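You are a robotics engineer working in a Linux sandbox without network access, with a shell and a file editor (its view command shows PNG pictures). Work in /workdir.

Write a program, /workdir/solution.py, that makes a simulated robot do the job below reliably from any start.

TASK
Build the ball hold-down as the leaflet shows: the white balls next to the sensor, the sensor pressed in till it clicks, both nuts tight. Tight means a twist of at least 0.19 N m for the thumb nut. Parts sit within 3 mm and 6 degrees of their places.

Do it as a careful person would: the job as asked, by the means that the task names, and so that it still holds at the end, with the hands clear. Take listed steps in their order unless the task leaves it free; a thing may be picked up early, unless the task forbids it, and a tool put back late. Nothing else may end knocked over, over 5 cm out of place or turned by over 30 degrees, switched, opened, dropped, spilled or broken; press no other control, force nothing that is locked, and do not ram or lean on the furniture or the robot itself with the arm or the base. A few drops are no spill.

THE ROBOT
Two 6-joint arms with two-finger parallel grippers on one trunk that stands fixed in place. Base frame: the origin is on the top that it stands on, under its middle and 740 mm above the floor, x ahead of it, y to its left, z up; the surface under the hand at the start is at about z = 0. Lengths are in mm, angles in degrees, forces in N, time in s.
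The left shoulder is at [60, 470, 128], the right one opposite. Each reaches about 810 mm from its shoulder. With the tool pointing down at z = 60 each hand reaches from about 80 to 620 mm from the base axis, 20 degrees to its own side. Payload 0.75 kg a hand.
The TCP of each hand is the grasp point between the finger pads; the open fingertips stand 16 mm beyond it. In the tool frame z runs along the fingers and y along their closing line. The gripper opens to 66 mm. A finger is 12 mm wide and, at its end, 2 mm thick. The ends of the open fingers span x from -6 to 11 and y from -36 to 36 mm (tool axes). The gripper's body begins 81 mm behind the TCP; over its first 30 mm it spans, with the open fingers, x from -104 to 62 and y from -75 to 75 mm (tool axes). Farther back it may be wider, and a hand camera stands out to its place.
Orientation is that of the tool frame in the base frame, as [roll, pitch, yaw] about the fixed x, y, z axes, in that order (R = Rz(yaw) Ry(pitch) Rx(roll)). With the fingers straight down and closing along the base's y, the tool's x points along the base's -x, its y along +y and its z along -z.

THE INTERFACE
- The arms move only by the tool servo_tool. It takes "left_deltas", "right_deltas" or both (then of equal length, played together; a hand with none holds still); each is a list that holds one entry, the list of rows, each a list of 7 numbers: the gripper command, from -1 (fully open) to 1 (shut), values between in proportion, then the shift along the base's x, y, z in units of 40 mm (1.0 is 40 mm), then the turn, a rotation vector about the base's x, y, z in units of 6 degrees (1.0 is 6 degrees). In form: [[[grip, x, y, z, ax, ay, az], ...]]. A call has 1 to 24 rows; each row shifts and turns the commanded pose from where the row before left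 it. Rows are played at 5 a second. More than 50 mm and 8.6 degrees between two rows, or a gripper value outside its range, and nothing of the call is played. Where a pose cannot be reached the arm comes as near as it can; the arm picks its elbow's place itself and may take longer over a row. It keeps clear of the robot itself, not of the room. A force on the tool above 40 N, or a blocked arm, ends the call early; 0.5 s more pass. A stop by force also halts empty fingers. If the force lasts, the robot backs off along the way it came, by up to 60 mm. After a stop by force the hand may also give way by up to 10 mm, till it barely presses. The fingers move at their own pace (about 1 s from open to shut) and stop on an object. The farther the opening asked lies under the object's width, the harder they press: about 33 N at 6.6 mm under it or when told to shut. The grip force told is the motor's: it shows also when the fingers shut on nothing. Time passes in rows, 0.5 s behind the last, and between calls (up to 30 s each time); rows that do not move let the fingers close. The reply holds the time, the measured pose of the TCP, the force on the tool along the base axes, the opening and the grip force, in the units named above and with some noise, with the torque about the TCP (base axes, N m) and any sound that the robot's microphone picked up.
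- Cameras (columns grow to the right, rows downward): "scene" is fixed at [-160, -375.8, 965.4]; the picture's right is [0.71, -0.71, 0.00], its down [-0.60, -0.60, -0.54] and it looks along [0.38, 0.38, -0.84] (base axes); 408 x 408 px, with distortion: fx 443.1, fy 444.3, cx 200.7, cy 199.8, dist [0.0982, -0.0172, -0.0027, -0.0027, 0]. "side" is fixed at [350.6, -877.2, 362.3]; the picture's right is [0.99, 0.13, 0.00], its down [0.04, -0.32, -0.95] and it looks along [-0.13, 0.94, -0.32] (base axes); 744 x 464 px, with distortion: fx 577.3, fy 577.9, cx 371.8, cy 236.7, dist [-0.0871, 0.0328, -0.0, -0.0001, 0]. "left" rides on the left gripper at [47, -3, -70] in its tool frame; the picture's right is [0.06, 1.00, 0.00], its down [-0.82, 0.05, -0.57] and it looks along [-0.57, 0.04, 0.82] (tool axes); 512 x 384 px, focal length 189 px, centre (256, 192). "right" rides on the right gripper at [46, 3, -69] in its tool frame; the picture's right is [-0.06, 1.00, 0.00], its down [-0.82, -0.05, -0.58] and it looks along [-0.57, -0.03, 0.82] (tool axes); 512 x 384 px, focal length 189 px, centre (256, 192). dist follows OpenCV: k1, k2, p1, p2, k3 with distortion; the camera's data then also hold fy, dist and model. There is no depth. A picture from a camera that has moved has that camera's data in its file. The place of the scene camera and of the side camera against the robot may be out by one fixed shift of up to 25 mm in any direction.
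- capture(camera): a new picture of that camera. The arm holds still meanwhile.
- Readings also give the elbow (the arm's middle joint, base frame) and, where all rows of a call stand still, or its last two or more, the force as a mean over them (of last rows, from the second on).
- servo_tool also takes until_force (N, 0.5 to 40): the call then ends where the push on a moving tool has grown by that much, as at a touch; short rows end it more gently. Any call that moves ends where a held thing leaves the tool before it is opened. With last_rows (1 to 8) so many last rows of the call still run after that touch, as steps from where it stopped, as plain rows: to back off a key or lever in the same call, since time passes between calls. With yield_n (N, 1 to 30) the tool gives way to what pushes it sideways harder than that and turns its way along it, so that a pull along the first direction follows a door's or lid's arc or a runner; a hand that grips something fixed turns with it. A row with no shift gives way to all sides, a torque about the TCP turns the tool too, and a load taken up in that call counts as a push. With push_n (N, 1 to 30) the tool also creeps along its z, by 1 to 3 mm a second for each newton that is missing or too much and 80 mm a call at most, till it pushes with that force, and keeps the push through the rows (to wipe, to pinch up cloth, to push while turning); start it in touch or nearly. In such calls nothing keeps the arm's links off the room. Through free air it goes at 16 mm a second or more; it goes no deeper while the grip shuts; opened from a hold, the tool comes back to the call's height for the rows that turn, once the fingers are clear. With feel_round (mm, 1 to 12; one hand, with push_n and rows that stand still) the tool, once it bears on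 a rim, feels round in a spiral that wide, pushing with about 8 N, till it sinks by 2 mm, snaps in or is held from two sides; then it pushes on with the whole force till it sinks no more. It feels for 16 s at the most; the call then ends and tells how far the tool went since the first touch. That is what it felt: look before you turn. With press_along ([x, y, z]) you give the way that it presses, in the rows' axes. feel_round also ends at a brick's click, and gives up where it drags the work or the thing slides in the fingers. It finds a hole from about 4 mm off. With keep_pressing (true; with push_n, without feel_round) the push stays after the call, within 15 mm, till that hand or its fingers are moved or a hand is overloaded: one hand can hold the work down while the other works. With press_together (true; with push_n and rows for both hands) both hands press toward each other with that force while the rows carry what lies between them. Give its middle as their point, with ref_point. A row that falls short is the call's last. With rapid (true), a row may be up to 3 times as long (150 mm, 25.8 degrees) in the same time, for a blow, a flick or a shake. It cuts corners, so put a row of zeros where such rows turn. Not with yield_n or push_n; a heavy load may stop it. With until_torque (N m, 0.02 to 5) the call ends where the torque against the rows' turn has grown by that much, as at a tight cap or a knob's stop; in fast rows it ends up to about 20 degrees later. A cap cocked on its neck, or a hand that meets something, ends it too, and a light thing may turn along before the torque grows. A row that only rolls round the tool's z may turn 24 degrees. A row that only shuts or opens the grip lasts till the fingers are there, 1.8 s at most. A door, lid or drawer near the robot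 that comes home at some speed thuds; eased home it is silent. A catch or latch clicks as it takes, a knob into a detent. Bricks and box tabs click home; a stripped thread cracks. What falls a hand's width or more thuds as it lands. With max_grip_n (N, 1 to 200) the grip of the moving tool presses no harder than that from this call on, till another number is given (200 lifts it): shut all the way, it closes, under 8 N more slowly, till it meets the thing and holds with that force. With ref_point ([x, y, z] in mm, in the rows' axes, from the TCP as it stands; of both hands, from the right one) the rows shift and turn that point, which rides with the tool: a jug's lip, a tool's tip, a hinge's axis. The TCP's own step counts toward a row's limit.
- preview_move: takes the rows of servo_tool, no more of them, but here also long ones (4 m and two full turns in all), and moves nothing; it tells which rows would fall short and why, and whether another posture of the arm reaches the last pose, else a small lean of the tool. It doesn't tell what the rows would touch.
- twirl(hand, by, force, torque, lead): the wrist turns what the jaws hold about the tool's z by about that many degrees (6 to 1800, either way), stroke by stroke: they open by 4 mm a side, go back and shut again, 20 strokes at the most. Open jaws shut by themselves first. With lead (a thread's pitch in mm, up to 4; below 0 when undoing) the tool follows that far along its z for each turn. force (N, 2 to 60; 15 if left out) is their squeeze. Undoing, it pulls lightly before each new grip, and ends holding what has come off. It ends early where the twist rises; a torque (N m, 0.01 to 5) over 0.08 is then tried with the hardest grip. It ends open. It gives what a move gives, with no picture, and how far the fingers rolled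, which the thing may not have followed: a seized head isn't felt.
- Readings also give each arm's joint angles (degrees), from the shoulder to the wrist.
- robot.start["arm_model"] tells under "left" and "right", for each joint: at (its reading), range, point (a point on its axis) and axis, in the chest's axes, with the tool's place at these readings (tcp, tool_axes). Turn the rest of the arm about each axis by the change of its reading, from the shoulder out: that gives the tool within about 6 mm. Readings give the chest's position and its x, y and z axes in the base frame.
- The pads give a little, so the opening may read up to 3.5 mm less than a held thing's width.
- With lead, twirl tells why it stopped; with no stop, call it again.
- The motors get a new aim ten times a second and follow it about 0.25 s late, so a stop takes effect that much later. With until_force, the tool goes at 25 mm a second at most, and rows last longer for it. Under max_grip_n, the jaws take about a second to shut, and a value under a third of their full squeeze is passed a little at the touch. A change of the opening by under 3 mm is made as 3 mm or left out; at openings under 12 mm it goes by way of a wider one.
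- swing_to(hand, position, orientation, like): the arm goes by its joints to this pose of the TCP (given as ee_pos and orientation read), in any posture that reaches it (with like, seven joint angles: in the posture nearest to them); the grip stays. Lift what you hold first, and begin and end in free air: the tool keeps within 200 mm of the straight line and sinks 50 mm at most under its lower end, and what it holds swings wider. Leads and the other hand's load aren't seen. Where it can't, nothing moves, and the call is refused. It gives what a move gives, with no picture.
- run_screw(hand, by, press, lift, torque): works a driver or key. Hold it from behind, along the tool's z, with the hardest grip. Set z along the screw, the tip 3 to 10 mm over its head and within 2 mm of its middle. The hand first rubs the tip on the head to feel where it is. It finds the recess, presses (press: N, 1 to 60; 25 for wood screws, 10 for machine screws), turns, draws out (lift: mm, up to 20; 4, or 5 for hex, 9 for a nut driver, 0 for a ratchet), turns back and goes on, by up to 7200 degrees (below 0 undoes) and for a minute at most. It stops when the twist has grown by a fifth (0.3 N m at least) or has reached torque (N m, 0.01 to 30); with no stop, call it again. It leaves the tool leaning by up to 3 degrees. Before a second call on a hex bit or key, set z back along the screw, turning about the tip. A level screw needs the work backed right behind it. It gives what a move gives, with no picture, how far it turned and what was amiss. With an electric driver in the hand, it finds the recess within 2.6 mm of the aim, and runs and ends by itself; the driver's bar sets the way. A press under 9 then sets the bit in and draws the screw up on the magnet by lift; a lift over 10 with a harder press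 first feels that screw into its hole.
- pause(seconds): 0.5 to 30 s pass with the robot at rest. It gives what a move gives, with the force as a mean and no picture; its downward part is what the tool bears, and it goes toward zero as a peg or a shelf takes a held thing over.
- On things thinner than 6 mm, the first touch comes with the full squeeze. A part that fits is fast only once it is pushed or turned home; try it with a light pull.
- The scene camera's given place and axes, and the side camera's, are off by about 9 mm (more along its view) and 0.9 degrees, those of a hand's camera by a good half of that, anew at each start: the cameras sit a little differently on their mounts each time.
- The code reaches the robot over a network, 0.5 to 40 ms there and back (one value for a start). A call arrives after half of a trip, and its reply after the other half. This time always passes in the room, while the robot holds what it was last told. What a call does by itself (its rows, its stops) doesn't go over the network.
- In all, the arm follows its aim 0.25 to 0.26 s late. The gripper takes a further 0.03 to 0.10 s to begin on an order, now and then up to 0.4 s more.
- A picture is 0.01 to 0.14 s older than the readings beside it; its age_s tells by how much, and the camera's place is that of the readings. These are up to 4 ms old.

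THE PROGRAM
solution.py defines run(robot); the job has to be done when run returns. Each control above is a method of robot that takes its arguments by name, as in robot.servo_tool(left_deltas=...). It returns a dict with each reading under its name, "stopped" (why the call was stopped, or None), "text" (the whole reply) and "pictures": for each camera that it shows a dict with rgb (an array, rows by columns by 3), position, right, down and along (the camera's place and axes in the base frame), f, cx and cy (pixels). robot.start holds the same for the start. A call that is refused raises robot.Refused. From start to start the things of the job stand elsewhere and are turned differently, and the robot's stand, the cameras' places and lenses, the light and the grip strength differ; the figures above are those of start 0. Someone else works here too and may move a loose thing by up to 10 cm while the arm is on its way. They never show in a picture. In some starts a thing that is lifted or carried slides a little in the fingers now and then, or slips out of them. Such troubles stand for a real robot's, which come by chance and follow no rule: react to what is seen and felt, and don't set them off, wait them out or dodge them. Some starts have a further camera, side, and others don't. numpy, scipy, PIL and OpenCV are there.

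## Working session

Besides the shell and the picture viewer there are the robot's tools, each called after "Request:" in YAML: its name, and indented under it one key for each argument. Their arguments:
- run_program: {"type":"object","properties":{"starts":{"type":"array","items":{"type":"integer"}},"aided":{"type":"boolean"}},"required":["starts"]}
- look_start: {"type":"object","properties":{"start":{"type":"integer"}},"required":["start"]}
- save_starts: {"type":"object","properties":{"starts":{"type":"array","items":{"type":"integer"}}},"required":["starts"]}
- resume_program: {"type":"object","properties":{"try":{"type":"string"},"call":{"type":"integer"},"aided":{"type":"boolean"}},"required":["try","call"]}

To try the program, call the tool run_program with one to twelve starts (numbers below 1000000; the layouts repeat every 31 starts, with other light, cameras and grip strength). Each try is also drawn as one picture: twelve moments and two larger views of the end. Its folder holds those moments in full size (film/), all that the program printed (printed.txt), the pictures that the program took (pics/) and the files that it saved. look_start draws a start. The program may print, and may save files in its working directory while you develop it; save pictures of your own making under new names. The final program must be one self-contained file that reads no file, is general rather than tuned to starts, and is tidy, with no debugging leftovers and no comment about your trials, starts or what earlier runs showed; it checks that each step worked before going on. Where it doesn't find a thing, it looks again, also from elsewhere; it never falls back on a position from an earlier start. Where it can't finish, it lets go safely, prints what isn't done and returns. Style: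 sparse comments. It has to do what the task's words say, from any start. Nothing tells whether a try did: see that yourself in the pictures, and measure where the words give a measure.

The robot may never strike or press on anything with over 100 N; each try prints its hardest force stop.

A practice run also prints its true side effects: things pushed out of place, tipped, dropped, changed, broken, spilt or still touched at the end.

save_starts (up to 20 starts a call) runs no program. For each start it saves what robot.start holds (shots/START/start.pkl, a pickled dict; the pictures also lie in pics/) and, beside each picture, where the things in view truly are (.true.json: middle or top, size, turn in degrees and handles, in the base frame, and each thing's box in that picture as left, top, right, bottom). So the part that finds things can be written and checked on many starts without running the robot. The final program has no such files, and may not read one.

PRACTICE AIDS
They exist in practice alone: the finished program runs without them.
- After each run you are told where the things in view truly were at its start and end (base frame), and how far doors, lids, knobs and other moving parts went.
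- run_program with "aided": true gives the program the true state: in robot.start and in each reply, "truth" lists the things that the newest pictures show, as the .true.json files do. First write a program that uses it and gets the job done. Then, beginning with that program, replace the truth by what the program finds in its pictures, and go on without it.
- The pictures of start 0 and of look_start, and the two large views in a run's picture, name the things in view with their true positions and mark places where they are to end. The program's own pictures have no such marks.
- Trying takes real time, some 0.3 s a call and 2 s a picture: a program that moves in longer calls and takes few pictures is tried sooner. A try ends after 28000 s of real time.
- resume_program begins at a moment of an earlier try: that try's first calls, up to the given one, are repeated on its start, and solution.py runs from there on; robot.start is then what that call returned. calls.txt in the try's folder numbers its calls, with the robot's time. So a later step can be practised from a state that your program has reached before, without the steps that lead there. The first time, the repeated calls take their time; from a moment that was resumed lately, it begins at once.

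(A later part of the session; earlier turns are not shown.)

```bash
cd /workdir; cat src/m1_arm.py
```

```text
"""Builds the ball hold-down: cups, steel balls, white balls, sensor, cover, nuts.

Lengths are in mm and angles in radians. Both arms are first calibrated on the
carrier; after that, every pose is a true pose in the base frame.
"""
from dataclasses import dataclass, replace
from functools import lru_cache, partial
from itertools import product

import cv2
import numpy as np
from scipy.ndimage import map_coordinates
from scipy.optimize import least_squares
from scipy.spatial.transform import Rotation

DEG = np.pi / 180
UP = np.array([0., 0., 1.])


class Trouble(Exception):
    """A step did not work out."""


class DeadEnd(Trouble):
    """Nothing could even be tried."""


# ---------------------------------------------------------------- geometry

def turn(axis, angle):
    angle = np.asarray(angle, float)
    i, j = (axis + 1) % 3, (axis + 2) % 3
    R = np.zeros(angle.shape + (3, 3))
    R[..., axis, axis] = 1
    R[..., i, i] = R[..., j, j] = np.cos(angle)
    R[..., j, i] = np.sin(angle)
    R[..., i, j] = -R[..., j, i]
    return R


def exp_rot(w):
    return cv2.Rodrigues(np.asarray(w, float))[0]


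def log_rot(R):
    return Rotation.from_matrix(R).as_rotvec()


def flip(R):
    return np.swapaxes(R, -1, -2)


def wrap(angle):
    return (angle + np.pi) % (2 * np.pi) - np.pi


def norm(v):
    return np.linalg.norm(v, axis=-1)


def at(xy, z):
    return np.array([xy[0], xy[1], z], float)


def ring(radius, z=0., count=24):
    a = np.arange(count) * 2 * np.pi / count
    return np.c_[radius * np.cos(a), radius * np.sin(a), np.full(count, float(z))]


def lattice(*axes):
    return np.stack(np.meshgrid(*axes, indexing="ij"), -1).reshape(-1, len(axes)).astype(float)


def attitude(yaw, tilt=0., side=0.):
    """Fingers down, the camera looking along yaw; tilt swings the fingers that way."""
    return turn(2, yaw) @ turn(0, side) @ turn(1, -np.asarray(tilt)) @ np.diag([-1., 1., -1.])


# ---------------------------------------------------------------- arms

FINGERTIP = 16.
OPEN = 66.
FRICTION = np.array([[.27, .19, .52, .13, .1, .33], [0, .48, 0, 0, 0, 0]]) * DEG
SAG = np.array([[0, .2, .7, 0, -.35, 0], [0, .9, 0, 0, 0, 0]]) * DEG
TOOL_IN_WRIST = np.array([[0., 0., 1.], [0., 1., 0.], [-1., 0., 0.]])


class Arm:
    """One arm. q holds the true joint angles (readings plus offsets), command those that the motors
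    were given, and meant those that the command stands for, once sag and slack are taken off."""
    lost = clicked = False

    def __init__(self, robot, name):
        self.robot, self.name = robot, name
        model = robot.start["arm_model"][name]
        points = np.array(model["point"], float)
        self.side = np.sign(points[1, 1])
        self.shoulder = points[1] + robot.start["chest position"]
        self.upper = norm(points[3] - points[1])
        self.fore = norm(points[5] - points[3])
        self.hand = norm(np.array(model["tcp"]) - points[5])
        self.crank = np.arccos((points[3, 2] - points[1, 2]) / self.upper) - model["at"][1] * DEG
        self.limits = np.delete(model["range"], 2, 0) * DEG + [4 * DEG, -4 * DEG]
        self.limits[2] = self.crank + 13 * DEG, 150 * DEG
        self.offset = np.zeros(6)
        self.slack = np.zeros(6)
        self.opening = OPEN
        self.note(robot.start)
        self.meant = self.q
        square = Rotation.from_euler("xyz", np.round(robot.start[name + "_orientation"], -1), degrees=True)
        self.command = self.ik(self.fk(self.q - self.by_load(SAG, self.q))[0], square.as_matrix())

        picture = robot.start["pictures"][name]
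        p, R = self.pose()
        self.drawn_mount = np.array([47.3, -2.83 * self.side, -70.]), R.T @ camera_axes(picture)
        self.camera_bias = picture["position"] - p - R @ self.drawn_mount[0]
        self.mount = self.drawn_mount

    def fk(self, q):
        q = np.moveaxis(np.asarray(q, float), -1, 0)
        waist = turn(2, q[0])
        upper = waist @ turn(1, q[1] + self.crank)
        fore = waist @ turn(1, q[1] + q[2] - np.pi / 2)
        hand = fore @ turn(0, q[3]) @ turn(1, q[4]) @ turn(0, q[5])
        p = self.shoulder + self.upper * upper[..., 2] + self.fore * fore[..., 0] + self.hand * hand[..., 0]
        return p, hand @ TOOL_IN_WRIST

    def ik(self, p, R):
        w = p - self.hand * R[..., 2] - self.shoulder
        waist = np.arctan2(w[..., 1], w[..., 0])
        cosine = (norm(w) ** 2 - self.upper ** 2 - self.fore ** 2) / (2 * self.upper * self.fore)
        bend = np.arccos(np.clip(cosine, -1, 1))
        lean = np.arctan2(norm(w[..., :2]), w[..., 2]) - np.arctan2(
            self.fore * np.sin(bend), self.upper + self.fore * np.cos(bend))
        M = flip(turn(2, waist) @ turn(1, lean + bend - np.pi / 2)) @ R @ TOOL_IN_WRIST.T
        return np.stack([waist, lean - self.crank, bend + self.crank, np.arctan2(M[..., 1, 0], -M[..., 2, 0]),
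                         np.arccos(np.clip(M[..., 0, 0], -1, 1)), np.arctan2(M[..., 0, 1], M[..., 0, 2])], -1)

    def allowed(self, q):
        reading = q - self.offset
        inside = ((reading > self.limits[:, 0]) & (reading < self.limits[:, 1])).all(-1)
        return inside & (q[..., 2] > self.crank + 8 * DEG) & (abs(q[..., 3]) < 80 * DEG) & (q[..., 4] > 15 * DEG)

    def pose(self):
        return self.fk(self.q)

    def bearing(self, p):
        return np.arctan2(p[1] - self.shoulder[1], p[0] - self.shoulder[0])

    def note(self, reply):
        self.reply = reply
        R = Rotation.from_euler("xyz", reply[self.name + "_orientation"], degrees=True).as_matrix()
        self.q = self.ik(np.array(reply[self.name + "_ee_pos"], float), R) + self.offset
        self.width = reply[self.name + "_gripper_width"]
        self.force = np.array(reply[self.name + "_wrist_force"], float)  #dev
        self.clicked |= any(word in str(reply.get("heard")) for word in ("snap", "click"))
        self.twist = -np.array(reply[self.name + "_ft_torque"], float) @ R[:, 2]

    def recalibrate(self, x):
        self.q, self.meant = self.q - self.offset + x[:6], self.meant - self.offset + x[:6]
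        self.offset = x[:6].copy()
        self.mount = self.drawn_mount[0] + x[6:9], self.drawn_mount[1] @ exp_rot(x[9:12])

    def by_load(self, table, q):
        load = np.sin(q[..., 1] + self.crank) + .6 * np.sin(q[..., 1] + q[..., 2])
        return table[0] + table[1] * load[..., None]

    def send(self, aims, **options):
        """Plays the steps between the given commanded joint angles. Tells whether they all ran."""
        aims = np.array(aims) - self.by_load(SAG, np.array(aims))
        aims += self.command - aims[0]
        p, R = self.fk(aims)
        steps = np.c_[np.diff(p, axis=0) / 40, log_rot(R[1:] @ flip(R[:-1])) / (6 * DEG)]
        rows = np.c_[np.full(len(steps), 1 - 2 * self.opening / OPEN), steps].tolist()
        for i in range(0, len(rows), 24):
            self.note(self.robot.servo_tool(**{self.name + "_deltas": [rows[i:i + 24]]}, **options))
            if self.reply["stopped"] or "out of reach" in self.reply["text"]:
                self.rebase()
                return False
        self.command = aims[-1]
        return True

    def rebase(self):
        """After a stop the motors hold the pose that they have; the next free move tells their command."""
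        self.meant, self.slack, self.lost = self.q, np.zeros(6), True
        self.command = self.q - self.offset - self.by_load(SAG, self.q)

    def follow(self, path, touching=False, **options):
        """Runs through joint angles, leading each joint by the play that its friction gives it.

        In free air, the next move makes up for most of what this one falls short by.
        """
        resting = (abs(np.array(path) - self.meant) <= .03 * DEG).all(0)
        aims, last, slack = [self.meant + self.slack], self.meant, np.where(resting, 0, self.slack)
        for q, band in zip(path, self.by_load(FRICTION, np.array(path))):
            moving = abs(q - last) > .03 * DEG
            slack = np.where(moving, np.sign(q - last) * band, slack)
            last = np.where(moving, q, last)
            aims.append(last + slack)
        if not self.send(aims + aims[-1:], **options):
            return False
        self.slack = slack
        self.meant = last if touching else self.q - np.clip(.4 * (self.q - last), -.3 * DEG, .3 * DEG)
        if self.lost and not touching and len(path) > 5:
            self.command, self.lost = self.q - self.offset - self.by_load(SAG, self.q) + slack, False
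        return True

    def paced(self, path, pace=36.):
        """Spaces a dense path into rows that start and end gently."""
        p, R = self.fk(path)
        cost = np.maximum(norm(np.diff(p, axis=0)) / pace, norm(log_rot(R[1:] @ flip(R[:-1]))) / (min(6.5, pace / 2) * DEG))
        length = np.r_[0, np.cumsum(cost + 1e-9)]
        count = int(np.ceil(length[-1] + (1 if length[-1] > .5 else 0)))
        speed = np.minimum(1, np.minimum(np.arange(count) + 1, count - np.arange(count)) / 2)
        marks = np.cumsum(speed) / speed.sum() * length[-1]
        return np.array([np.interp(marks, length, path[:, j]) for j in range(6)]).T

    def straight(self, start, p, R=None):
        p0, R0 = self.fk(start)
        w = np.zeros(3) if R is None else log_rot(R @ R0.T)
        t = np.linspace(0, 1, 16)[:, None]
        path = self.ik(p0 + t * (p - p0), Rotation.from_rotvec(t * w).as_matrix() @ R0)
        path[:, 5] = np.unwrap(path[:, 5])
        return path

    def line(self, p, R=None, pace=25., **options):
        return self.follow(self.paced(self.straight(self.meant, p, R), pace), **options)

    def point(self, local):
        p, R = self.pose()
        return p + R @ local

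    def reach(self, p, R, tolerance=2., pace=25.):
        """Goes straight to a pose and corrects what the joints fall short by. Tells whether it got near."""
        free = self.line(p, R, pace)
        for attempt in range(6):
            here = self.pose()[0]
            if not free or norm(here - p) < tolerance + .4 * attempt:
                break
            free = self.follow([self.ik(p, R)]) and (norm(here - p) < 5 or norm(self.pose()[0] - here) > 1)
        return free and norm(self.pose()[0] - p) < tolerance + 3

    def swung(self, q, local, target):
        """The joint angles with which the wrist alone brings a point of the tool over the target."""
        p, R = self.fk(q + np.vstack([np.zeros(6), np.eye(6)[3:5] * 1e-3]))
        spots = (p + R @ local)[:, :2]
        return q + np.r_[0, 0, 0, np.linalg.solve((spots[1:] - spots[0]).T * 1e3, target[:2] - spots[0]), 0]

    def aim(self, local, target, tolerance=.7):
        for _ in range(5):
            if norm((self.point(local) - target)[:2]) < tolerance:
                break
            self.follow([np.r_[self.meant[:3], self.swung(self.q, local, target)[3:5], self.meant[5]]])

    def grip(self, opening, **options):
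        self.opening = opening
        self.send([self.q] * 2, **options)

    def holds(self, kind):
        return abs(self.width - WIDTH[kind] + 1.5) < 4

    def roll(self, angle, pace=22., holding=False, **options):
        """Turns the last joint alone. Tells whether it got there."""
        count = int(np.ceil(abs(angle - self.meant[5]) / (pace * DEG) + 1e-6))
        aims = [np.r_[self.meant[:5], roll] for roll in np.linspace(self.meant[5], angle, count + 1)]
        if not self.send([self.meant + self.slack] + aims, **options):
            return False
        self.meant, self.slack = aims[-1] if holding else np.r_[self.q[:5], angle], np.zeros(6)
        return True

    def press(self, push):
        still = [[1 - 2 * self.opening / OPEN] + [0.] * 6] * 6
        self.note(self.robot.servo_tool(**{self.name + "_deltas": [still]}, push_n=push, press_along=[0, 0, -1]))
        self.rebase()

    def view_of(self, picture):
        R = camera_axes(picture) @ self.drawn_mount[1].T
        reading = self.ik(picture["position"] - self.camera_bias - R @ self.drawn_mount[0], R)
        return View(picture, self, reading)

    def capture(self):
        return self.view_of(self.robot.capture(camera=self.name)["pictures"][self.name])


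def camera_axes(picture):
    return Rotation.from_matrix(np.array([picture["right"], picture["down"], picture["along"]]).T).as_matrix()
```

```bash
cd /workdir; cat src/m2_view.py
```

```text
# ---------------------------------------------------------------- pictures

FINGER_SHAPE = np.array([[-3, -.5, 17], [10, -.5, 17], [-3, 3.5, 17], [10, 3.5, 17],
                         [-18, 1, -66], [20, 1, -52], [-18, 56, -66], [20, 46, -52]], float)
PIXELS = lattice(np.arange(4, 512, 6), np.arange(4, 384, 6))


@dataclass
class Frame:
    """A place and a yaw on the table."""
    origin: np.ndarray
    yaw: float = 0.

    def world(self, local):
        return self.origin + np.asarray(local, float) @ turn(2, self.yaw).T

    def local(self, world):
        return (world - self.origin) @ turn(2, self.yaw)

    def moved(self, x):
        return Frame(self.origin + [x[0], x[1], 0], self.yaw + x[2])

    def facing(self, yaw):
        return Frame(self.origin, yaw + wrap(2 * (self.yaw - yaw)) / 2)


class View:
    """A picture from a hand's camera, placed by its arm's calibration.

    Against the table's grey, light is the brightness, red the excess of red over blue, warm that as a share.
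    """

    def __init__(self, picture, arm, reading):
        self.rgb = np.ascontiguousarray(picture["rgb"])
        self.f = picture["f"]
        self.centre = np.array([picture["cx"], picture["cy"]]) - .5
        self.arm, self.reading, self.width = arm, reading, arm.width
        self.place()
        spots = PIXELS[self.open_at(PIXELS) & (self.ray(PIXELS)[:, 2] < -.6)].astype(int)
        colours = self.rgb[spots[:, 1], spots[:, 0]] + 1.
        tint = np.log(colours[:, 0] / colours[:, 2])
        greys = colours[abs(tint - np.median(tint)) < .2]
        red, green, blue = cv2.split((self.rgb / np.percentile(greys, 45, axis=0)).astype(np.float32))
        self.light = .3 * red + .59 * green + .11 * blue
        self.red = red - blue
        self.warm = self.red / (red + blue + .15)

    def place(self):
        self.tool = p, R = self.arm.fk(self.reading + self.arm.offset)
        self.C, self.R = p + R @ self.arm.mount[0], R @ self.arm.mount[1]
        hidden = np.zeros(self.rgb.shape[:2], np.uint8)
        for side in (-1, 1):
            finger = (FINGER_SHAPE + [0, self.width / 2, 0]) * [1, side, 1]
            outline = self.project(p + finger @ R.T)
            cv2.fillConvexPoly(hidden, cv2.convexHull(outline[np.isfinite(outline[:, 0])].astype(np.int32)), 1)
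            u = int(np.clip(outline[0, 0] + 110 * side, 0, hidden.shape[1]))
            hidden[195:, slice(0, u) if side < 0 else slice(u, None)] = 1
        self.free = cv2.dilate(hidden, np.ones((7, 7), np.uint8)) == 0

    def project(self, X, camera=None):
        C, R = camera or (self.C, self.R)
        q = (X - C) @ R
        return np.where(q[..., 2:] > 10, self.centre + self.f * q[..., :2] / np.maximum(q[..., 2:], 10), np.nan)

    def ray(self, uv):
        uv = np.asarray(uv, float)
        d = np.concatenate([(uv - self.centre) / self.f, np.ones(uv.shape[:-1] + (1,))], -1) @ self.R.T
        return d / norm(d)[..., None]

    def ground(self, uv, z):
        d = self.ray(uv)
        return self.C + d * (z - self.C[2]) / np.minimum(d[..., 2:], -1e-3)

    def open_at(self, uv):
        u, v = np.moveaxis(np.rint(np.nan_to_num(uv, nan=-1).clip(-1, 9999)).astype(int), -1, 0)
        rows, columns = self.free.shape
        inside = (u > 1) & (v > 1) & (u < columns - 2) & (v < rows - 2)
        return inside & self.free[np.clip(v, 0, rows - 1), np.clip(u, 0, columns - 1)]

    def sees(self, X):
        return self.open_at(self.project(X))

    def slant(self, X):
        return norm(X[..., :2] - self.C[:2]) / (self.C[2] - X[..., 2])

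    def read(self, image, X):
        return sample(image, np.nan_to_num(self.project(X)))

    def chart(self, image, X):
        """The picture laid on a grid of points, and which of these are in sight."""
        uv = np.nan_to_num(self.project(X), nan=-9).clip(-9, 9999).astype(np.float32)
        return cv2.remap(image, uv[..., 0], uv[..., 1], cv2.INTER_LINEAR), self.open_at(uv)


def grid(x, y, z, step):
    xs, ys = np.arange(*x, step), np.arange(*y, step)
    return lattice(xs, ys, [z]).reshape(len(xs), len(ys), 3)


def sample(image, uv, order=1):
    return map_coordinates(image, [uv[..., 1], uv[..., 0]], order=order, mode="nearest", prefilter=False)


def blur(image, sigma):
    return cv2.GaussianBlur(image, (0, 0), sigma)


def find_edges(image, uv, normals, span):
    """How far along each normal the image falls most steeply, and by how much."""
    s = np.arange(-span - 1, span + 1.01, .25)
    values = sample(image, uv[:, None] + s[:, None] * normals[:, None], 3)
    fall = values[:, :-4] - values[:, 4:]
    rows, best = np.arange(len(uv)), fall.argmax(1)
    k = np.clip(best, 1, fall.shape[1] - 2)
    a, b, c = fall[rows, k - 1], fall[rows, k], fall[rows, k + 1]
    return s[k + 2] + .25 * np.clip(.5 * (a - c) / (a - 2 * b + c - 1e-9), -1, 1), np.where(best == k, b, 0)


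def hull_walk(uv):
    """Evenly spaced places round the hull of some points: two corners, the share of each, the normal."""
    valid = np.flatnonzero(np.isfinite(uv[:, 0]))
    if len(valid) < 3:
        return np.zeros(0, int), np.zeros(0, int), np.zeros((0, 1)), np.zeros((0, 2))
    first = valid[cv2.convexHull(uv[valid].astype(np.float32), returnPoints=False)[:, 0]]
    second = np.roll(first, -1)
    sides = uv[second] - uv[first]
    lengths = norm(sides) + 1e-9
    ends = np.cumsum(lengths)
    marks = np.arange(.5, ends[-1], min(2.5, ends[-1] / 24 + 1e-3))
    k = np.searchsorted(ends, marks)
    normals = sides[k, ::-1] * [1, -1] / lengths[k, None]
    return first[k], second[k], 1 - ((ends[k] - marks) / lengths[k])[:, None], normals


@dataclass
class Fit:
    x: np.ndarray
    spread: np.ndarray
    matched: np.ndarray
    seen: np.ndarray
    total: np.ndarray

    @property
    def support(self):
        return self.matched.sum() / max(self.seen.sum(), 1)

    @property
    def exposure(self):
        return self.seen.sum() / max(self.total.sum(), 1)


def fit_outlines(view, shape, features, prior, spans, screens=()):
    """Fits convex outlines to edges. shape(x) gives each outline's points in the picture, and
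    features for each an image that is higher inside it and the least fall that counts as an edge."""
    prior = np.array(prior, float)
    x = np.zeros(len(prior))
    for span in spans:
        outlines = shape(x)
        nudged = [shape(x + 1e-3 * step) for step in np.diag(prior)]
        gaps, slopes, strong, owner, total = [], [], [], [], []
        for i, (corners, (image, least)) in enumerate(zip(outlines, features)):
            a, b, t, n = hull_walk(corners)
            uv = corners[a] * (1 - t) + corners[b] * t
            keep = np.all([view.open_at(uv)] + [clear(uv) for clear in screens], axis=0)
            total.append(len(uv))
            a, b, t, n, uv = a[keep], b[keep], t[keep], n[keep], uv[keep]
            gap, fall = find_edges(image, uv, n, span)
            gaps.append(gap)
            strong.append(fall > least)
            owner.append(np.full(len(uv), i))
            slopes.append(np.array([((o[i][a] * (1 - t) + o[i][b] * t - uv) * n).sum(1) for o in nudged]).T * 1e3)
        gaps, strong, owner = np.concatenate(gaps), np.concatenate(strong), np.concatenate(owner)
        J, step = np.nan_to_num(np.vstack(slopes)), np.zeros(len(x))
        for scale in np.geomspace(span, max(.3, span / 6), 6):
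            w = strong / (1 + ((gaps - J @ step) / scale) ** 2) / max(.3, span / 6) ** 2
            information = J.T * w @ J + np.eye(len(x))
            step = np.linalg.solve(information, J.T @ (w * gaps) - x / prior)
        x = x + step * prior
    matched = strong & (abs(gaps - J @ step) < .54 * span)
    return Fit(x, np.linalg.inv(information) * np.outer(prior, prior), np.bincount(owner, matched, len(total)),
               np.bincount(owner, minlength=len(total)), np.array(total))


def best_match(chart, X, pattern, yaws):
    """The score and frame with which a pattern of weights lies best on a chart."""
    best = 0., None
    for yaw in yaws:
        score = cv2.filter2D(chart, -1, pattern(yaw), borderType=cv2.BORDER_CONSTANT)
        cell = np.unravel_index(score.argmax(), score.shape)
        if score[cell] > best[0]:
            best = score[cell], Frame(X[cell].copy(), yaw)
    return best


def weights(parts):
    size = int(round(np.sqrt(len(parts[0][0]))))
    return sum(mask * weight / mask.sum() for mask, weight in parts).reshape(size, size).astype(np.float32)


def rectangle(half_length, half_width, z=0.):
    t = np.linspace(-1, 1, 9)
    return np.vstack([lattice(t * half_length, [-half_width, half_width], [z]),
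                      lattice([-half_length, half_length], t[1:-1] * half_width, [z])])


# ---------------------------------------------------------------- the carrier, the leaflet and the tray

PLATE_TOP, STUD_TOP = 26., 61.
HOLES = lattice([-54, 0, 54], [-27, 27], [0])
STUDS = lattice([-94, 94], [0], [0])
SOCKET = np.array([128., 0., 0.])
PLATE = [rectangle(106, 53)] + [hole + ring(16.1, 0, 48) for hole in HOLES]
BRACKET = np.vstack([lattice([107, 141.5], [-16.6, 16.6], [-13, 0]), lattice([144.4], [-13.6, 13.6], [-13, 0])])
CHART_STEP = 4


@lru_cache(maxsize=None)
def plate_pattern(yaw):
    reach = np.arange(-132, 133, CHART_STEP)
    X = lattice(reach, reach, [0]) @ turn(2, yaw)
    beyond = np.maximum(abs(X[:, 0]) - 106, abs(X[:, 1]) - 53)
    hole = norm(X[:, None] - HOLES).min(1)
    return weights([((beyond < -2) & (hole > 21), 1.), ((hole < 16) & (hole > 11), -.4),
                    ((beyond > 2) & (beyond < 12), -.6)])


def spot_plate(view):
    """Searches a picture for the carrier. Gives a score and a rough frame, either way round."""
    X = grid((-20, 600), (-420, 420), PLATE_TOP, CHART_STEP)
    light, seen = view.chart(blur(view.light, 1), X)
    seen &= view.slant(X) < 1.6
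    return best_match(np.clip(np.log(light + .05), -.1, .35) * seen, X, plate_pattern, np.arange(0, 180, 4) * DEG)


def plate_sighting(view, carrier):
    """The camera's pose against the empty carrier, with the weight that it deserves."""
    C, R = carrier.local(view.C), turn(2, -carrier.yaw) @ view.R

    def camera(x):
        axes = R @ exp_rot(x[3:])
        return axes @ R.T @ C + x[:3], axes

    fit = fit_outlines(view, lambda x: [view.project(part, camera(x)) for part in PLATE],
                       [(view.light, .06)] + [(-view.light, .06)] * 6, [20] * 3 + [.1] * 3, (7, 4, 2.5, 1.5))
    if fit.support < .7 or fit.exposure < .35 or fit.matched[1:].sum() < 60:
        return None
    spread = fit.spread + np.diag([.35] * 3 + [.002] * 3) ** 2
    return view, *camera(fit.x), np.linalg.cholesky(np.linalg.inv(spread))


def toward_bracket(carrier, views):
    """The carrier's frame, turned so that its x points to the black bracket."""
    patch = lattice([114, 120, 136, 142], [-13, 13], [0])
    shades = []
    for frame in (carrier, carrier.moved([0, 0, np.pi])):
        seen = [np.median(v.read(v.light, frame.world(patch))) for v in views if v.sees(frame.world(patch)).all()]
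        shades.append(np.median(seen) if seen else .65)
    return carrier.moved([0, 0, np.pi * (shades[1] < shades[0])])


def calibrate(arms, sightings, carrier):
    """Fits the joints' offsets, the cameras' mounts and the carrier's place. Also gives each sighting's misfit."""
    prior = np.r_[np.tile([1.2 * DEG] + [.6 * DEG] * 2 + [2 * DEG] * 3 + [5] * 3 + [.4 * DEG] * 3, len(arms)), 50, 50, .2]
    C, R, weight = (np.array([s[i] for s in sightings]) for i in (1, 2, 3))
    readings = np.array([s[0].reading for s in sightings])

    def misfit(x):
        x = x * prior
        frame, error = carrier.moved(x[-3:]), np.zeros((len(sightings), 6))
        for arm, y in zip(arms, x[:-3].reshape(-1, 12)):
            own = np.array([s[0].arm is arm for s in sightings])
            if own.any():
                p, T = arm.fk(readings[own] + y[:6])
                axes = turn(2, -frame.yaw) @ T @ arm.drawn_mount[1] @ exp_rot(y[9:])
                place = frame.local(p + T @ (arm.drawn_mount[0] + y[6:9]))
                error[own] = np.c_[place - np.einsum("nij,nj->ni", axes @ flip(R[own]), C[own]),
                                   log_rot(flip(R[own]) @ axes)]
        return np.einsum("nij,ni->nj", weight, error)

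    x = least_squares(lambda x: np.r_[misfit(x).ravel(), x], np.zeros(len(prior))).x
    x = least_squares(lambda x: np.r_[misfit(x).ravel(), x], x, loss="soft_l1", f_scale=1.5, max_nfev=15).x
    return (x * prior)[:-3].reshape(-1, 12), carrier.moved((x * prior)[-3:]), np.sqrt((misfit(x) ** 2).mean(1))


def leaflet_pattern(yaw):
    reach = np.arange(-264, 265, CHART_STEP)
    x, y, _ = (lattice(reach, reach, [0]) @ turn(2, yaw)).T
    y = abs(y)
    return weights([((x > 0) & (x < 24) & (y < 210), 1.), ((x < 0) & (x > -24) & (y < 210), -.85),
                    ((x > 0) & (x < 24) & (y > 215) & (y < 260), -.15)])


def spot_leaflet(views, carrier):
    """The middle and yaw of the leaflet's foot."""
    X = grid((330, 720), (-440, 440), 0, CHART_STEP)
    white, count = np.zeros(X.shape[:2], np.float32), np.zeros(X.shape[:2], np.float32)
    aside = (abs(carrier.local(X)[..., :2]) > [125, 72]).any(-1)
    for view in views:
        light, seen = view.chart(view.light, X)
        seen &= aside & (view.slant(X) < 2.2)
        white += seen * np.clip((light - 1.25) / .2, -1, 1)
        count += seen
    return best_match(white / np.maximum(count, 1), X, leaflet_pattern, np.arange(-24, 25, 2) * DEG)[1]



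TRAY, TRAY_TOP = np.array([75., 50.]), 12.


@lru_cache(maxsize=None)
def tray_pattern(yaw):
    reach = np.arange(-108, 109, CHART_STEP)
    beyond = (abs(lattice(reach, reach, [0]) @ turn(2, yaw))[:, :2] - TRAY).max(1)
    return weights([(beyond < 0, .5), ((beyond < 0) & (beyond > -12), .5), ((beyond > 0) & (beyond < 12), -.5)])
```

```bash
cd /workdir; cat src/m3_parts.py
```

```text
# ---------------------------------------------------------------- the parts

BALL_RADIUS, ON_TRAY = 12.5, 23.
MIRRORED_RIM = .6
BALLS = ("steel", "white")
NAMES = {"cup": "cup", "steel": "steel ball", "white": "white ball", "sensor": "sensor", "cover": "cover", "nut": "nut"}
WIDTH = {"cup": 39.7, "steel": 25., "white": 25., "nut": 25.7, "sensor": 25.8, "cover": 14.}


def drum(radius, bottom, top):
    return np.vstack([ring(radius, bottom, 48), ring(radius, top, 48)])


# Outlines in each part's own frame: z up as it is built in, the origin where it is gripped.
OUTLINES = {"cup": [drum(19.85, -5, 5), ring(12.9, 5, 48)],
            "nut": [drum(12.45, -2.6, 6.6), ring(3.3, 6.6, 24)],
            "sensor": [np.vstack([drum(13, -9.5, 8.1), ring(11.3, 9.8, 48)]), ring(5.7, 9.8, 32)],
            "cover": [np.vstack([lattice([-30, 30], [-4.8, 4.8], [-10, 9.8]), lattice([-27.8, 27.8], [-4.8, 4.8], [12]),
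                                 lattice([-27.8, 27.8], [-7, 7], [-10, 9.8])]),
                      np.vstack([rectangle(106, 42, -15), rectangle(106, 42, -10)])]}
NOSE = drum(9.5, -28, -10)
HEIGHT = {"cup": 17., "nut": 7., "sensor": 28., "cover": 15., "steel": BALL_RADIUS, "white": BALL_RADIUS}
BULK = {"cup": np.vstack([ring(20, 5, 12), ring(20, -5, 12), ring(15.5, -17, 12)]),
        "nut": np.vstack([ring(13, 7, 8), ring(13, -3, 8), ring(8, -7, 8)]),
        "sensor": np.vstack([ring(13, 10, 8), ring(13, -10, 8), ring(9, -28, 6)]),
        "cover": np.vstack([rectangle(106, 42, -15), rectangle(80, 20, -15), rectangle(50, 1, -15)]),
        **dict.fromkeys(BALLS, lattice(*[[-9, 9]] * 3))}
LYING, LYING_HEIGHT = turn(1, -np.pi / 2), 13.


@dataclass(eq=False)
class Thing:
    """A part with its pose. A sensor that lies has its nose along its yaw."""
    kind: str
    p: np.ndarray
    R: np.ndarray
    score: float = 0.
    trust: int = 1
    seen_from: float = np.inf

    @property
    def upright(self):
        return self.R[2, 2] > .9

    @property
    def yaw(self):
        axis = self.R[:, 0] if self.upright else -self.R[:, 2]
        return np.arctan2(axis[1], axis[0])

    def world(self, local):
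        return self.p + np.asarray(local, float) @ self.R.T

    def placed(self, frame):
        return Thing(self.kind, frame.world(self.p), turn(2, frame.yaw) @ self.R)

    def posts(self):
        if self.kind == "cover":
            return ([(p, 9, p[2] + 12) for p in self.world(lattice([-24, -12, 0, 12, 24], [0], [0]))] +
                    [(p, 23, p[2]) for p in self.world(lattice(np.linspace(-85, 85, 6), [-21, 21], [-11]))])
        if self.kind == "sensor" and not self.upright:
            return [(self.p, 16, 26), (self.world([0, 0, -19]), 12, 22)]
        radius, above = {"cup": (20, 5), "nut": (13, 7), "sensor": (13, 10)}.get(self.kind, (12.5, 12.5))
        return [(self.p, radius, self.p[2] + above)]


def facing_ring(view, p, radius, count=24):
    across = np.linalg.svd((p - view.C)[None])[2][[1, 2, 0]]
    return p + ring(radius, 0, count) @ across


def outline_of(view, kind, p, R):
    if kind in BALLS:
        radius = BALL_RADIUS - MIRRORED_RIM * (kind == "steel")
        shrink = (radius / norm(p - view.C)) ** 2
        return [view.project(facing_ring(view, p - shrink * (p - view.C), radius * np.sqrt(1 - shrink), 48))]
    outlines = [view.project(p + outline @ R.T) for outline in OUTLINES[kind]]
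    if kind == "sensor" and (view.C - p) @ R[:, 2] < .5 * norm(view.C - p):
        outlines[1][:] = np.nan
    return outlines


def features_of(view, kind):
    """For each of a part's outlines, an image that is higher inside it and the least fall at its edge."""
    if kind == "cup":
        return [(-view.red, .05), (view.red, .05)]
    if kind == "nut":
        return [(np.minimum(view.warm, .3), .04), (-view.light, .04)]
    if kind == "sensor":
        return [(view.red, .1), (-view.light, .1)]
    if kind == "white":
        return [(view.light, .1)]
    if kind == "steel":
        return [(-cv2.morphologyEx(view.light, cv2.MORPH_OPEN, disc(3.5, 1)) - view.warm, .04)]
    return [(-np.maximum(view.light, .6), .06), (view.light, .03)]


def outside_of(corners, margin=1.5):
    """A test for the pixels that lie clear of the hull of these ones."""
    hull = cv2.convexHull(np.nan_to_num(corners).astype(np.float32))
    return lambda uv: np.array([cv2.pointPolygonTest(hull, tuple(p), True) < -margin for p in uv.tolist()], bool)


def fit_thing(view, thing, posed, prior, spans, outlines=2):
    """The thing as posed(x) fits it to the picture, and that fit."""
    nose_first = thing.kind == "sensor" and (view.C - thing.p) @ thing.R[:, 2] < 0
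    fit = fit_outlines(view, lambda x: outline_of(view, thing.kind, *posed(x)), features_of(view, thing.kind)[:outlines],
                       prior, spans, [outside_of(view.project(thing.world(NOSE)))] if nose_first else [])
    p, R = posed(fit.x)
    return Thing(thing.kind, p, R, fit.support, seen_from=norm(p - view.C)), fit


def fit_standing(view, thing, spans=(6, 4, 2.5, 1.5), height=.01, outlines=2):
    return fit_thing(view, thing, lambda x: (thing.p + x[:3], turn(2, x[3]) @ thing.R), [6, 6, height, .3], spans, outlines)


def peaks(chart, X, least, apart):
    top = (chart > least) & (chart == cv2.dilate(chart, np.ones((apart, apart), np.uint8)))
    return X[top][np.argsort(-chart[top])]


def disc(radius, step):
    r = np.arange(-int(radius / step), int(radius / step) + 1) * step
    return (np.hypot(r[:, None], r) <= radius).astype(np.uint8)


def ends_show(view, sensor):
    """Above zero where the picture has the streaky steel nose, or the cap's dark dot, as this lying pose has them."""
    out = (view.C - sensor.p) @ sensor.R
    angles, depths = lattice(np.arctan2(out[1], out[0]) + np.linspace(-1.1, 1.1, 9), np.arange(-26, -11, 2)).T
    nose = sensor.world(np.c_[9 * np.cos(angles), 9 * np.sin(angles), depths])
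    clear = outside_of(view.project(sensor.world(OUTLINES["sensor"][0])), 1)
    nose = nose[view.sees(nose) & (out[2] < 0 or clear(view.project(nose)))]
    signs = [-1.]
    if len(nose) > 8:
        signs.append(np.log(view.read(view.light, nose) + .1).std() - 2 * (view.read(view.warm, nose) > .3).mean() - .2)
    if out[2] > .3 * norm(out):
        dot, cap = (np.median(view.read(view.light, sensor.world(ring(radius, 9.8)))) for radius in (3.5, 8.5))
        signs.append(.35 - .5 * dot / (cap + .01))
    return max(signs)


def end_for_end(thing):
    return replace(thing, R=turn(2, np.pi) @ thing.R)


def looks_like(view, thing):
    """Checks the colours inside a fitted outline."""
    def round_it(image, *radii):
        return np.concatenate([view.read(image, facing_ring(view, thing.p, r)) for r in radii])

    light, warm = round_it(view.light, 4, 7, 9), round_it(view.warm, 4, 7, 9)
    if thing.kind == "cup":
        return np.percentile(view.read(view.warm, thing.world(ring(16.5, 5))), 75) < -.2
    if thing.kind == "white":
        outside = np.median(round_it(view.light, 16))
        return np.percentile(light, 15) > 1.25 * outside and abs(np.median(warm)) < .13
    if thing.kind == "steel":
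        rim, outside = np.percentile(round_it(view.light, 9.5, 10.5), 35), np.median(round_it(view.light, 17))
        gleam = round_it(view.light, 0, 1.5, 3, 4.5, 6).max()
        return .2 < rim < .85 * outside and gleam > 1.5 * rim and abs(np.median(warm)) < .13 and light.mean() < 1.3 and outside > .6
    if thing.kind == "nut":
        face, hole = thing.world(ring(8, 7)), view.read(view.light, thing.world(ring(1, 7))).min()
        return np.percentile(view.read(view.warm, face), 25) > .2 and hole < .9 * np.median(view.read(view.light, face))
    if thing.kind == "sensor" and thing.upright:
        face, dot = thing.world(ring(8.5, 9.8)), np.median(view.read(view.light, thing.world(ring(4, 9.8))))
        return np.percentile(view.read(view.warm, face), 25) > .3 and dot < .6 * np.median(view.read(view.light, face))
    if thing.kind == "sensor":
        back = thing.world(lattice([12], [-5, 0, 5], [-6, -3, 0, 3, 6]))
        yellow = (view.read(view.warm, back) > .31) & (view.read(view.light, back) > .9)
        return yellow.mean() > .5 and ends_show(view, thing) > max(0., ends_show(view, end_for_end(thing)))
    pane = thing.world(rectangle(60, 34, -12))
    pane = view.read(view.light, pane[view.sees(pane)])
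    bar = view.read(view.light, thing.world(lattice([-20, -10, 0, 10, 20], [-4, 0, 4], [-6, 0, 6])))
    return np.percentile(bar, 60) < .6 and len(pane) > 8 and np.percentile(pane, 30) > .7


def sensor_guesses(view, p):
    """A yellow body at p: standing, or lying with the nose where the picture is not bare table."""
    rough = blur(abs(view.light - cv2.medianBlur(np.clip(view.light * 90, 0, 255).astype(np.uint8), 31) / np.float32(90)), 1)
    rough *= view.warm < .25
    nose = lattice([-5, 0, 5], [-6, -3, 0, 3, 6], [-24, -21, -18, -15])
    lying = [Thing("sensor", p, turn(2, yaw) @ LYING) for yaw in np.arange(0, 360, 10) * DEG]
    best = max(lying, key=lambda thing: view.read(rough, thing.world(nose)).mean())
    return [best, end_for_end(best), Thing("sensor", view.ground(view.project(p), HEIGHT["sensor"]), np.eye(3))]


def guesses(view, usable):
    """Rough poses of what might be parts."""
    step, reach = 2., min(1.25 * view.C[2], 420)
    X = grid(view.C[0] + [-reach, reach] * np.ones(2), view.C[1] + [-reach, reach] * np.ones(2), 13, step)
    (light, seen), (warm, _) = view.chart(view.light, X), view.chart(view.warm, X)
    seen &= (view.slant(X) < 1.25) & usable(X)

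    def spread(chart, size):
        return blur((chart * seen).astype(np.float32), size / step) / (blur(seen.astype(np.float32), size / step) + .02)

    def at_height(p, z):
        return view.ground(view.project(p), z)

    r = norm(lattice(*[np.arange(-28, 29, step)] * 2))
    rim = weights([((r > 14) & (r < 20), 1.), (r < 11, -.6), ((r > 22) & (r < 28), -.4)])
    blue = cv2.filter2D(np.clip(-view.chart(view.red, X)[0], 0, .8) * seen, -1, rim) * (spread(warm, 10) < -.15)
    found = [Thing("cup", at_height(p, 22) - 5 * UP, np.eye(3)) for p in peaks(blue, X, .1, 11)]
    found += [Thing("white", p, np.eye(3)) for p in
              peaks((spread(light * (abs(warm) < .15), 6) - spread(light, 20)) * seen, X, .2, 9)]
    gleam = (spread(light, 1.5) - spread(light, 6)) * (spread(np.minimum(light, 1), 7) < .95 * spread(np.minimum(light, 1.2), 25))
    found += [Thing("steel", p, np.eye(3)) for p in peaks(gleam * seen * (abs(spread(warm, 3)) < .15), X, .05, 5)]

    for p in peaks((spread(warm, 7) - .7 * spread(warm, 22)) * seen, X, .12, 7):
        found += [Thing("nut", at_height(p, 12) - 5 * UP, np.eye(3))]
        if view.read(view.warm, facing_ring(view, p, 5)).mean() > .4:
            found += sensor_guesses(view, p)

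    dark = cv2.morphologyEx(((light < .55) & (abs(warm) < .2) & seen).astype(np.uint8), cv2.MORPH_CLOSE, disc(4, step))
    dark = cv2.morphologyEx(dark, cv2.MORPH_OPEN, disc(3, step))
    count, labels = cv2.connectedComponents(dark)
    for points in (X[labels == i][:, :2] for i in range(1, count)):
        if 450 < len(points) * step ** 2 < 3200:
            middle, sides, angle = cv2.minAreaRect(points.astype(np.float32))
            if 50 < max(sides) < 100:
                found.append(Thing("cover", at_height(at(middle, 13), 15), turn(2, (angle + 90 * (sides[1] > sides[0])) * DEG)))
    return found


def settled(view, ball, tray):
    """The ball, moved along its line of sight onto the tray or the table."""
    uv = view.project(ball.p)
    raised = tray and (abs(tray.local(view.ground(uv, 18.))[:2]) < TRAY + 5).all()
    return replace(ball, p=view.ground(uv, ON_TRAY if raised else BALL_RADIUS))


def detect(view, usable, known, tray):
    """The loose parts in a picture."""
    things = []
    for guess in guesses(view, usable) + [t for t in known if view.sees(t.p) and view.slant(t.p) < 1.25 and usable(t.p)]:
        if guess.kind in BALLS:
            guess = settled(view, fit_standing(view, settled(view, guess, tray), (8, 5, 3))[0], tray)
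        thing, fit = fit_standing(view, guess, height=2.5 if guess.kind == "cover" else .01)
        least = .75 if thing.kind == "sensor" else .6
        if fit.seen[0] > .55 * fit.total[0] and fit.support > least and looks_like(view, thing):
            things.append(thing)
    kept = []
    for thing in sorted(things, key=lambda t: t.score + .2 * (t.kind == "sensor"), reverse=True):
        apart = [norm(view.ground(view.project(X), thing.p[2]) - thing.p) for k in kept
                 for X in ([k.p, k.world([0, 0, -19])] if k.kind == "sensor" else [k.p])]
        if min(apart, default=99) > 16:
            kept.append(thing)
    return kept


def locate_carrier(view, carrier, fitted, held, least):
    """The carrier as this picture shows it, as a Thing, or None if it is not near the given frame."""
    marks = [thing for thing in fitted if thing.kind in ("cup", "sensor", "cover")]
    covers = [thing for thing in marks if thing.kind == "cover"]
    empty = [i for i, hole in enumerate(HOLES) if all(norm((thing.p - hole)[:2]) > 5 for thing in marks)]
    edge = np.vstack([PLATE[0]] + [cover.world(OUTLINES["cover"][1]) for cover in covers])
    parts = [edge, BRACKET] + [PLATE[1 + i] for i in empty] + [t.world(OUTLINES[t.kind][0]) for t in marks]
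    features = [(view.light, .05)] + [(-view.light, .05)] * (1 + len(empty))
    features += [(blur(-view.red, .8), .02) if covers and t.kind == "cup" else features_of(view, t.kind)[0] for t in marks]
    screens = [outside_of(view.project(carrier.world(cover.world(OUTLINES["cover"][0] * .8))), 0) for cover in covers]
    if held:
        p, R = view.tool
        solid = OUTLINES["cover"][0] if held.kind == "cover" else BULK[held.kind]
        screens.append(outside_of(view.project(p + held.world(solid) @ R.T), 5))

    def placed(x):
        return Thing("carrier", carrier.origin + x[:3], turn(2, carrier.yaw + x[3]))

    fit = fit_outlines(view, lambda x: [view.project(placed(x).world(part)) for part in parts], features,
                       [4, 4, 1.5, .03], (10, 6, 3, 2.2), screens)
    mark("plate", x=fit.x, support=fit.support, matched=fit.matched, seen=fit.seen)  #dev
    plain = fit.support > least and fit.matched.sum() > 60
    return replace(placed(fit.x), score=fit.matched.sum() * fit.support) if plain else None


def sits_there(view, part):
    """Whether the picture shows a built-in part at this pose."""
    if part.kind in BALLS:
        inside = np.vstack([facing_ring(view, part.p + 4 * UP, radius) for radius in (1, 2.5, 4, 5.5)])
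        middle, bright = np.percentile(view.read(view.light + .7 * view.red, inside), [50, 75])
        mark("sits", kind=part.kind, middle=middle, bright=bright)  #dev
        return view.sees(inside).all() and bright > .42 and (middle > 1.3) == (part.kind == "white")
    found, fit = fit_standing(view, part, (8, 5, 3, 2, 1.5), 2.5, 1 if part.kind == "cover" else 2)
    off = at(view.ground(view.project(found.p), part.p[2]), found.p[2]) - part.p
    mark("sits", kind=part.kind, off=off, support=fit.support, exposure=fit.exposure)  #dev
    proud = 6 if part.kind in ("cover", "nut") else 3
    return fit.support > .5 and fit.exposure > .3 and norm(off[:2]) < 3.5 and -7 < off[2] < proud
```

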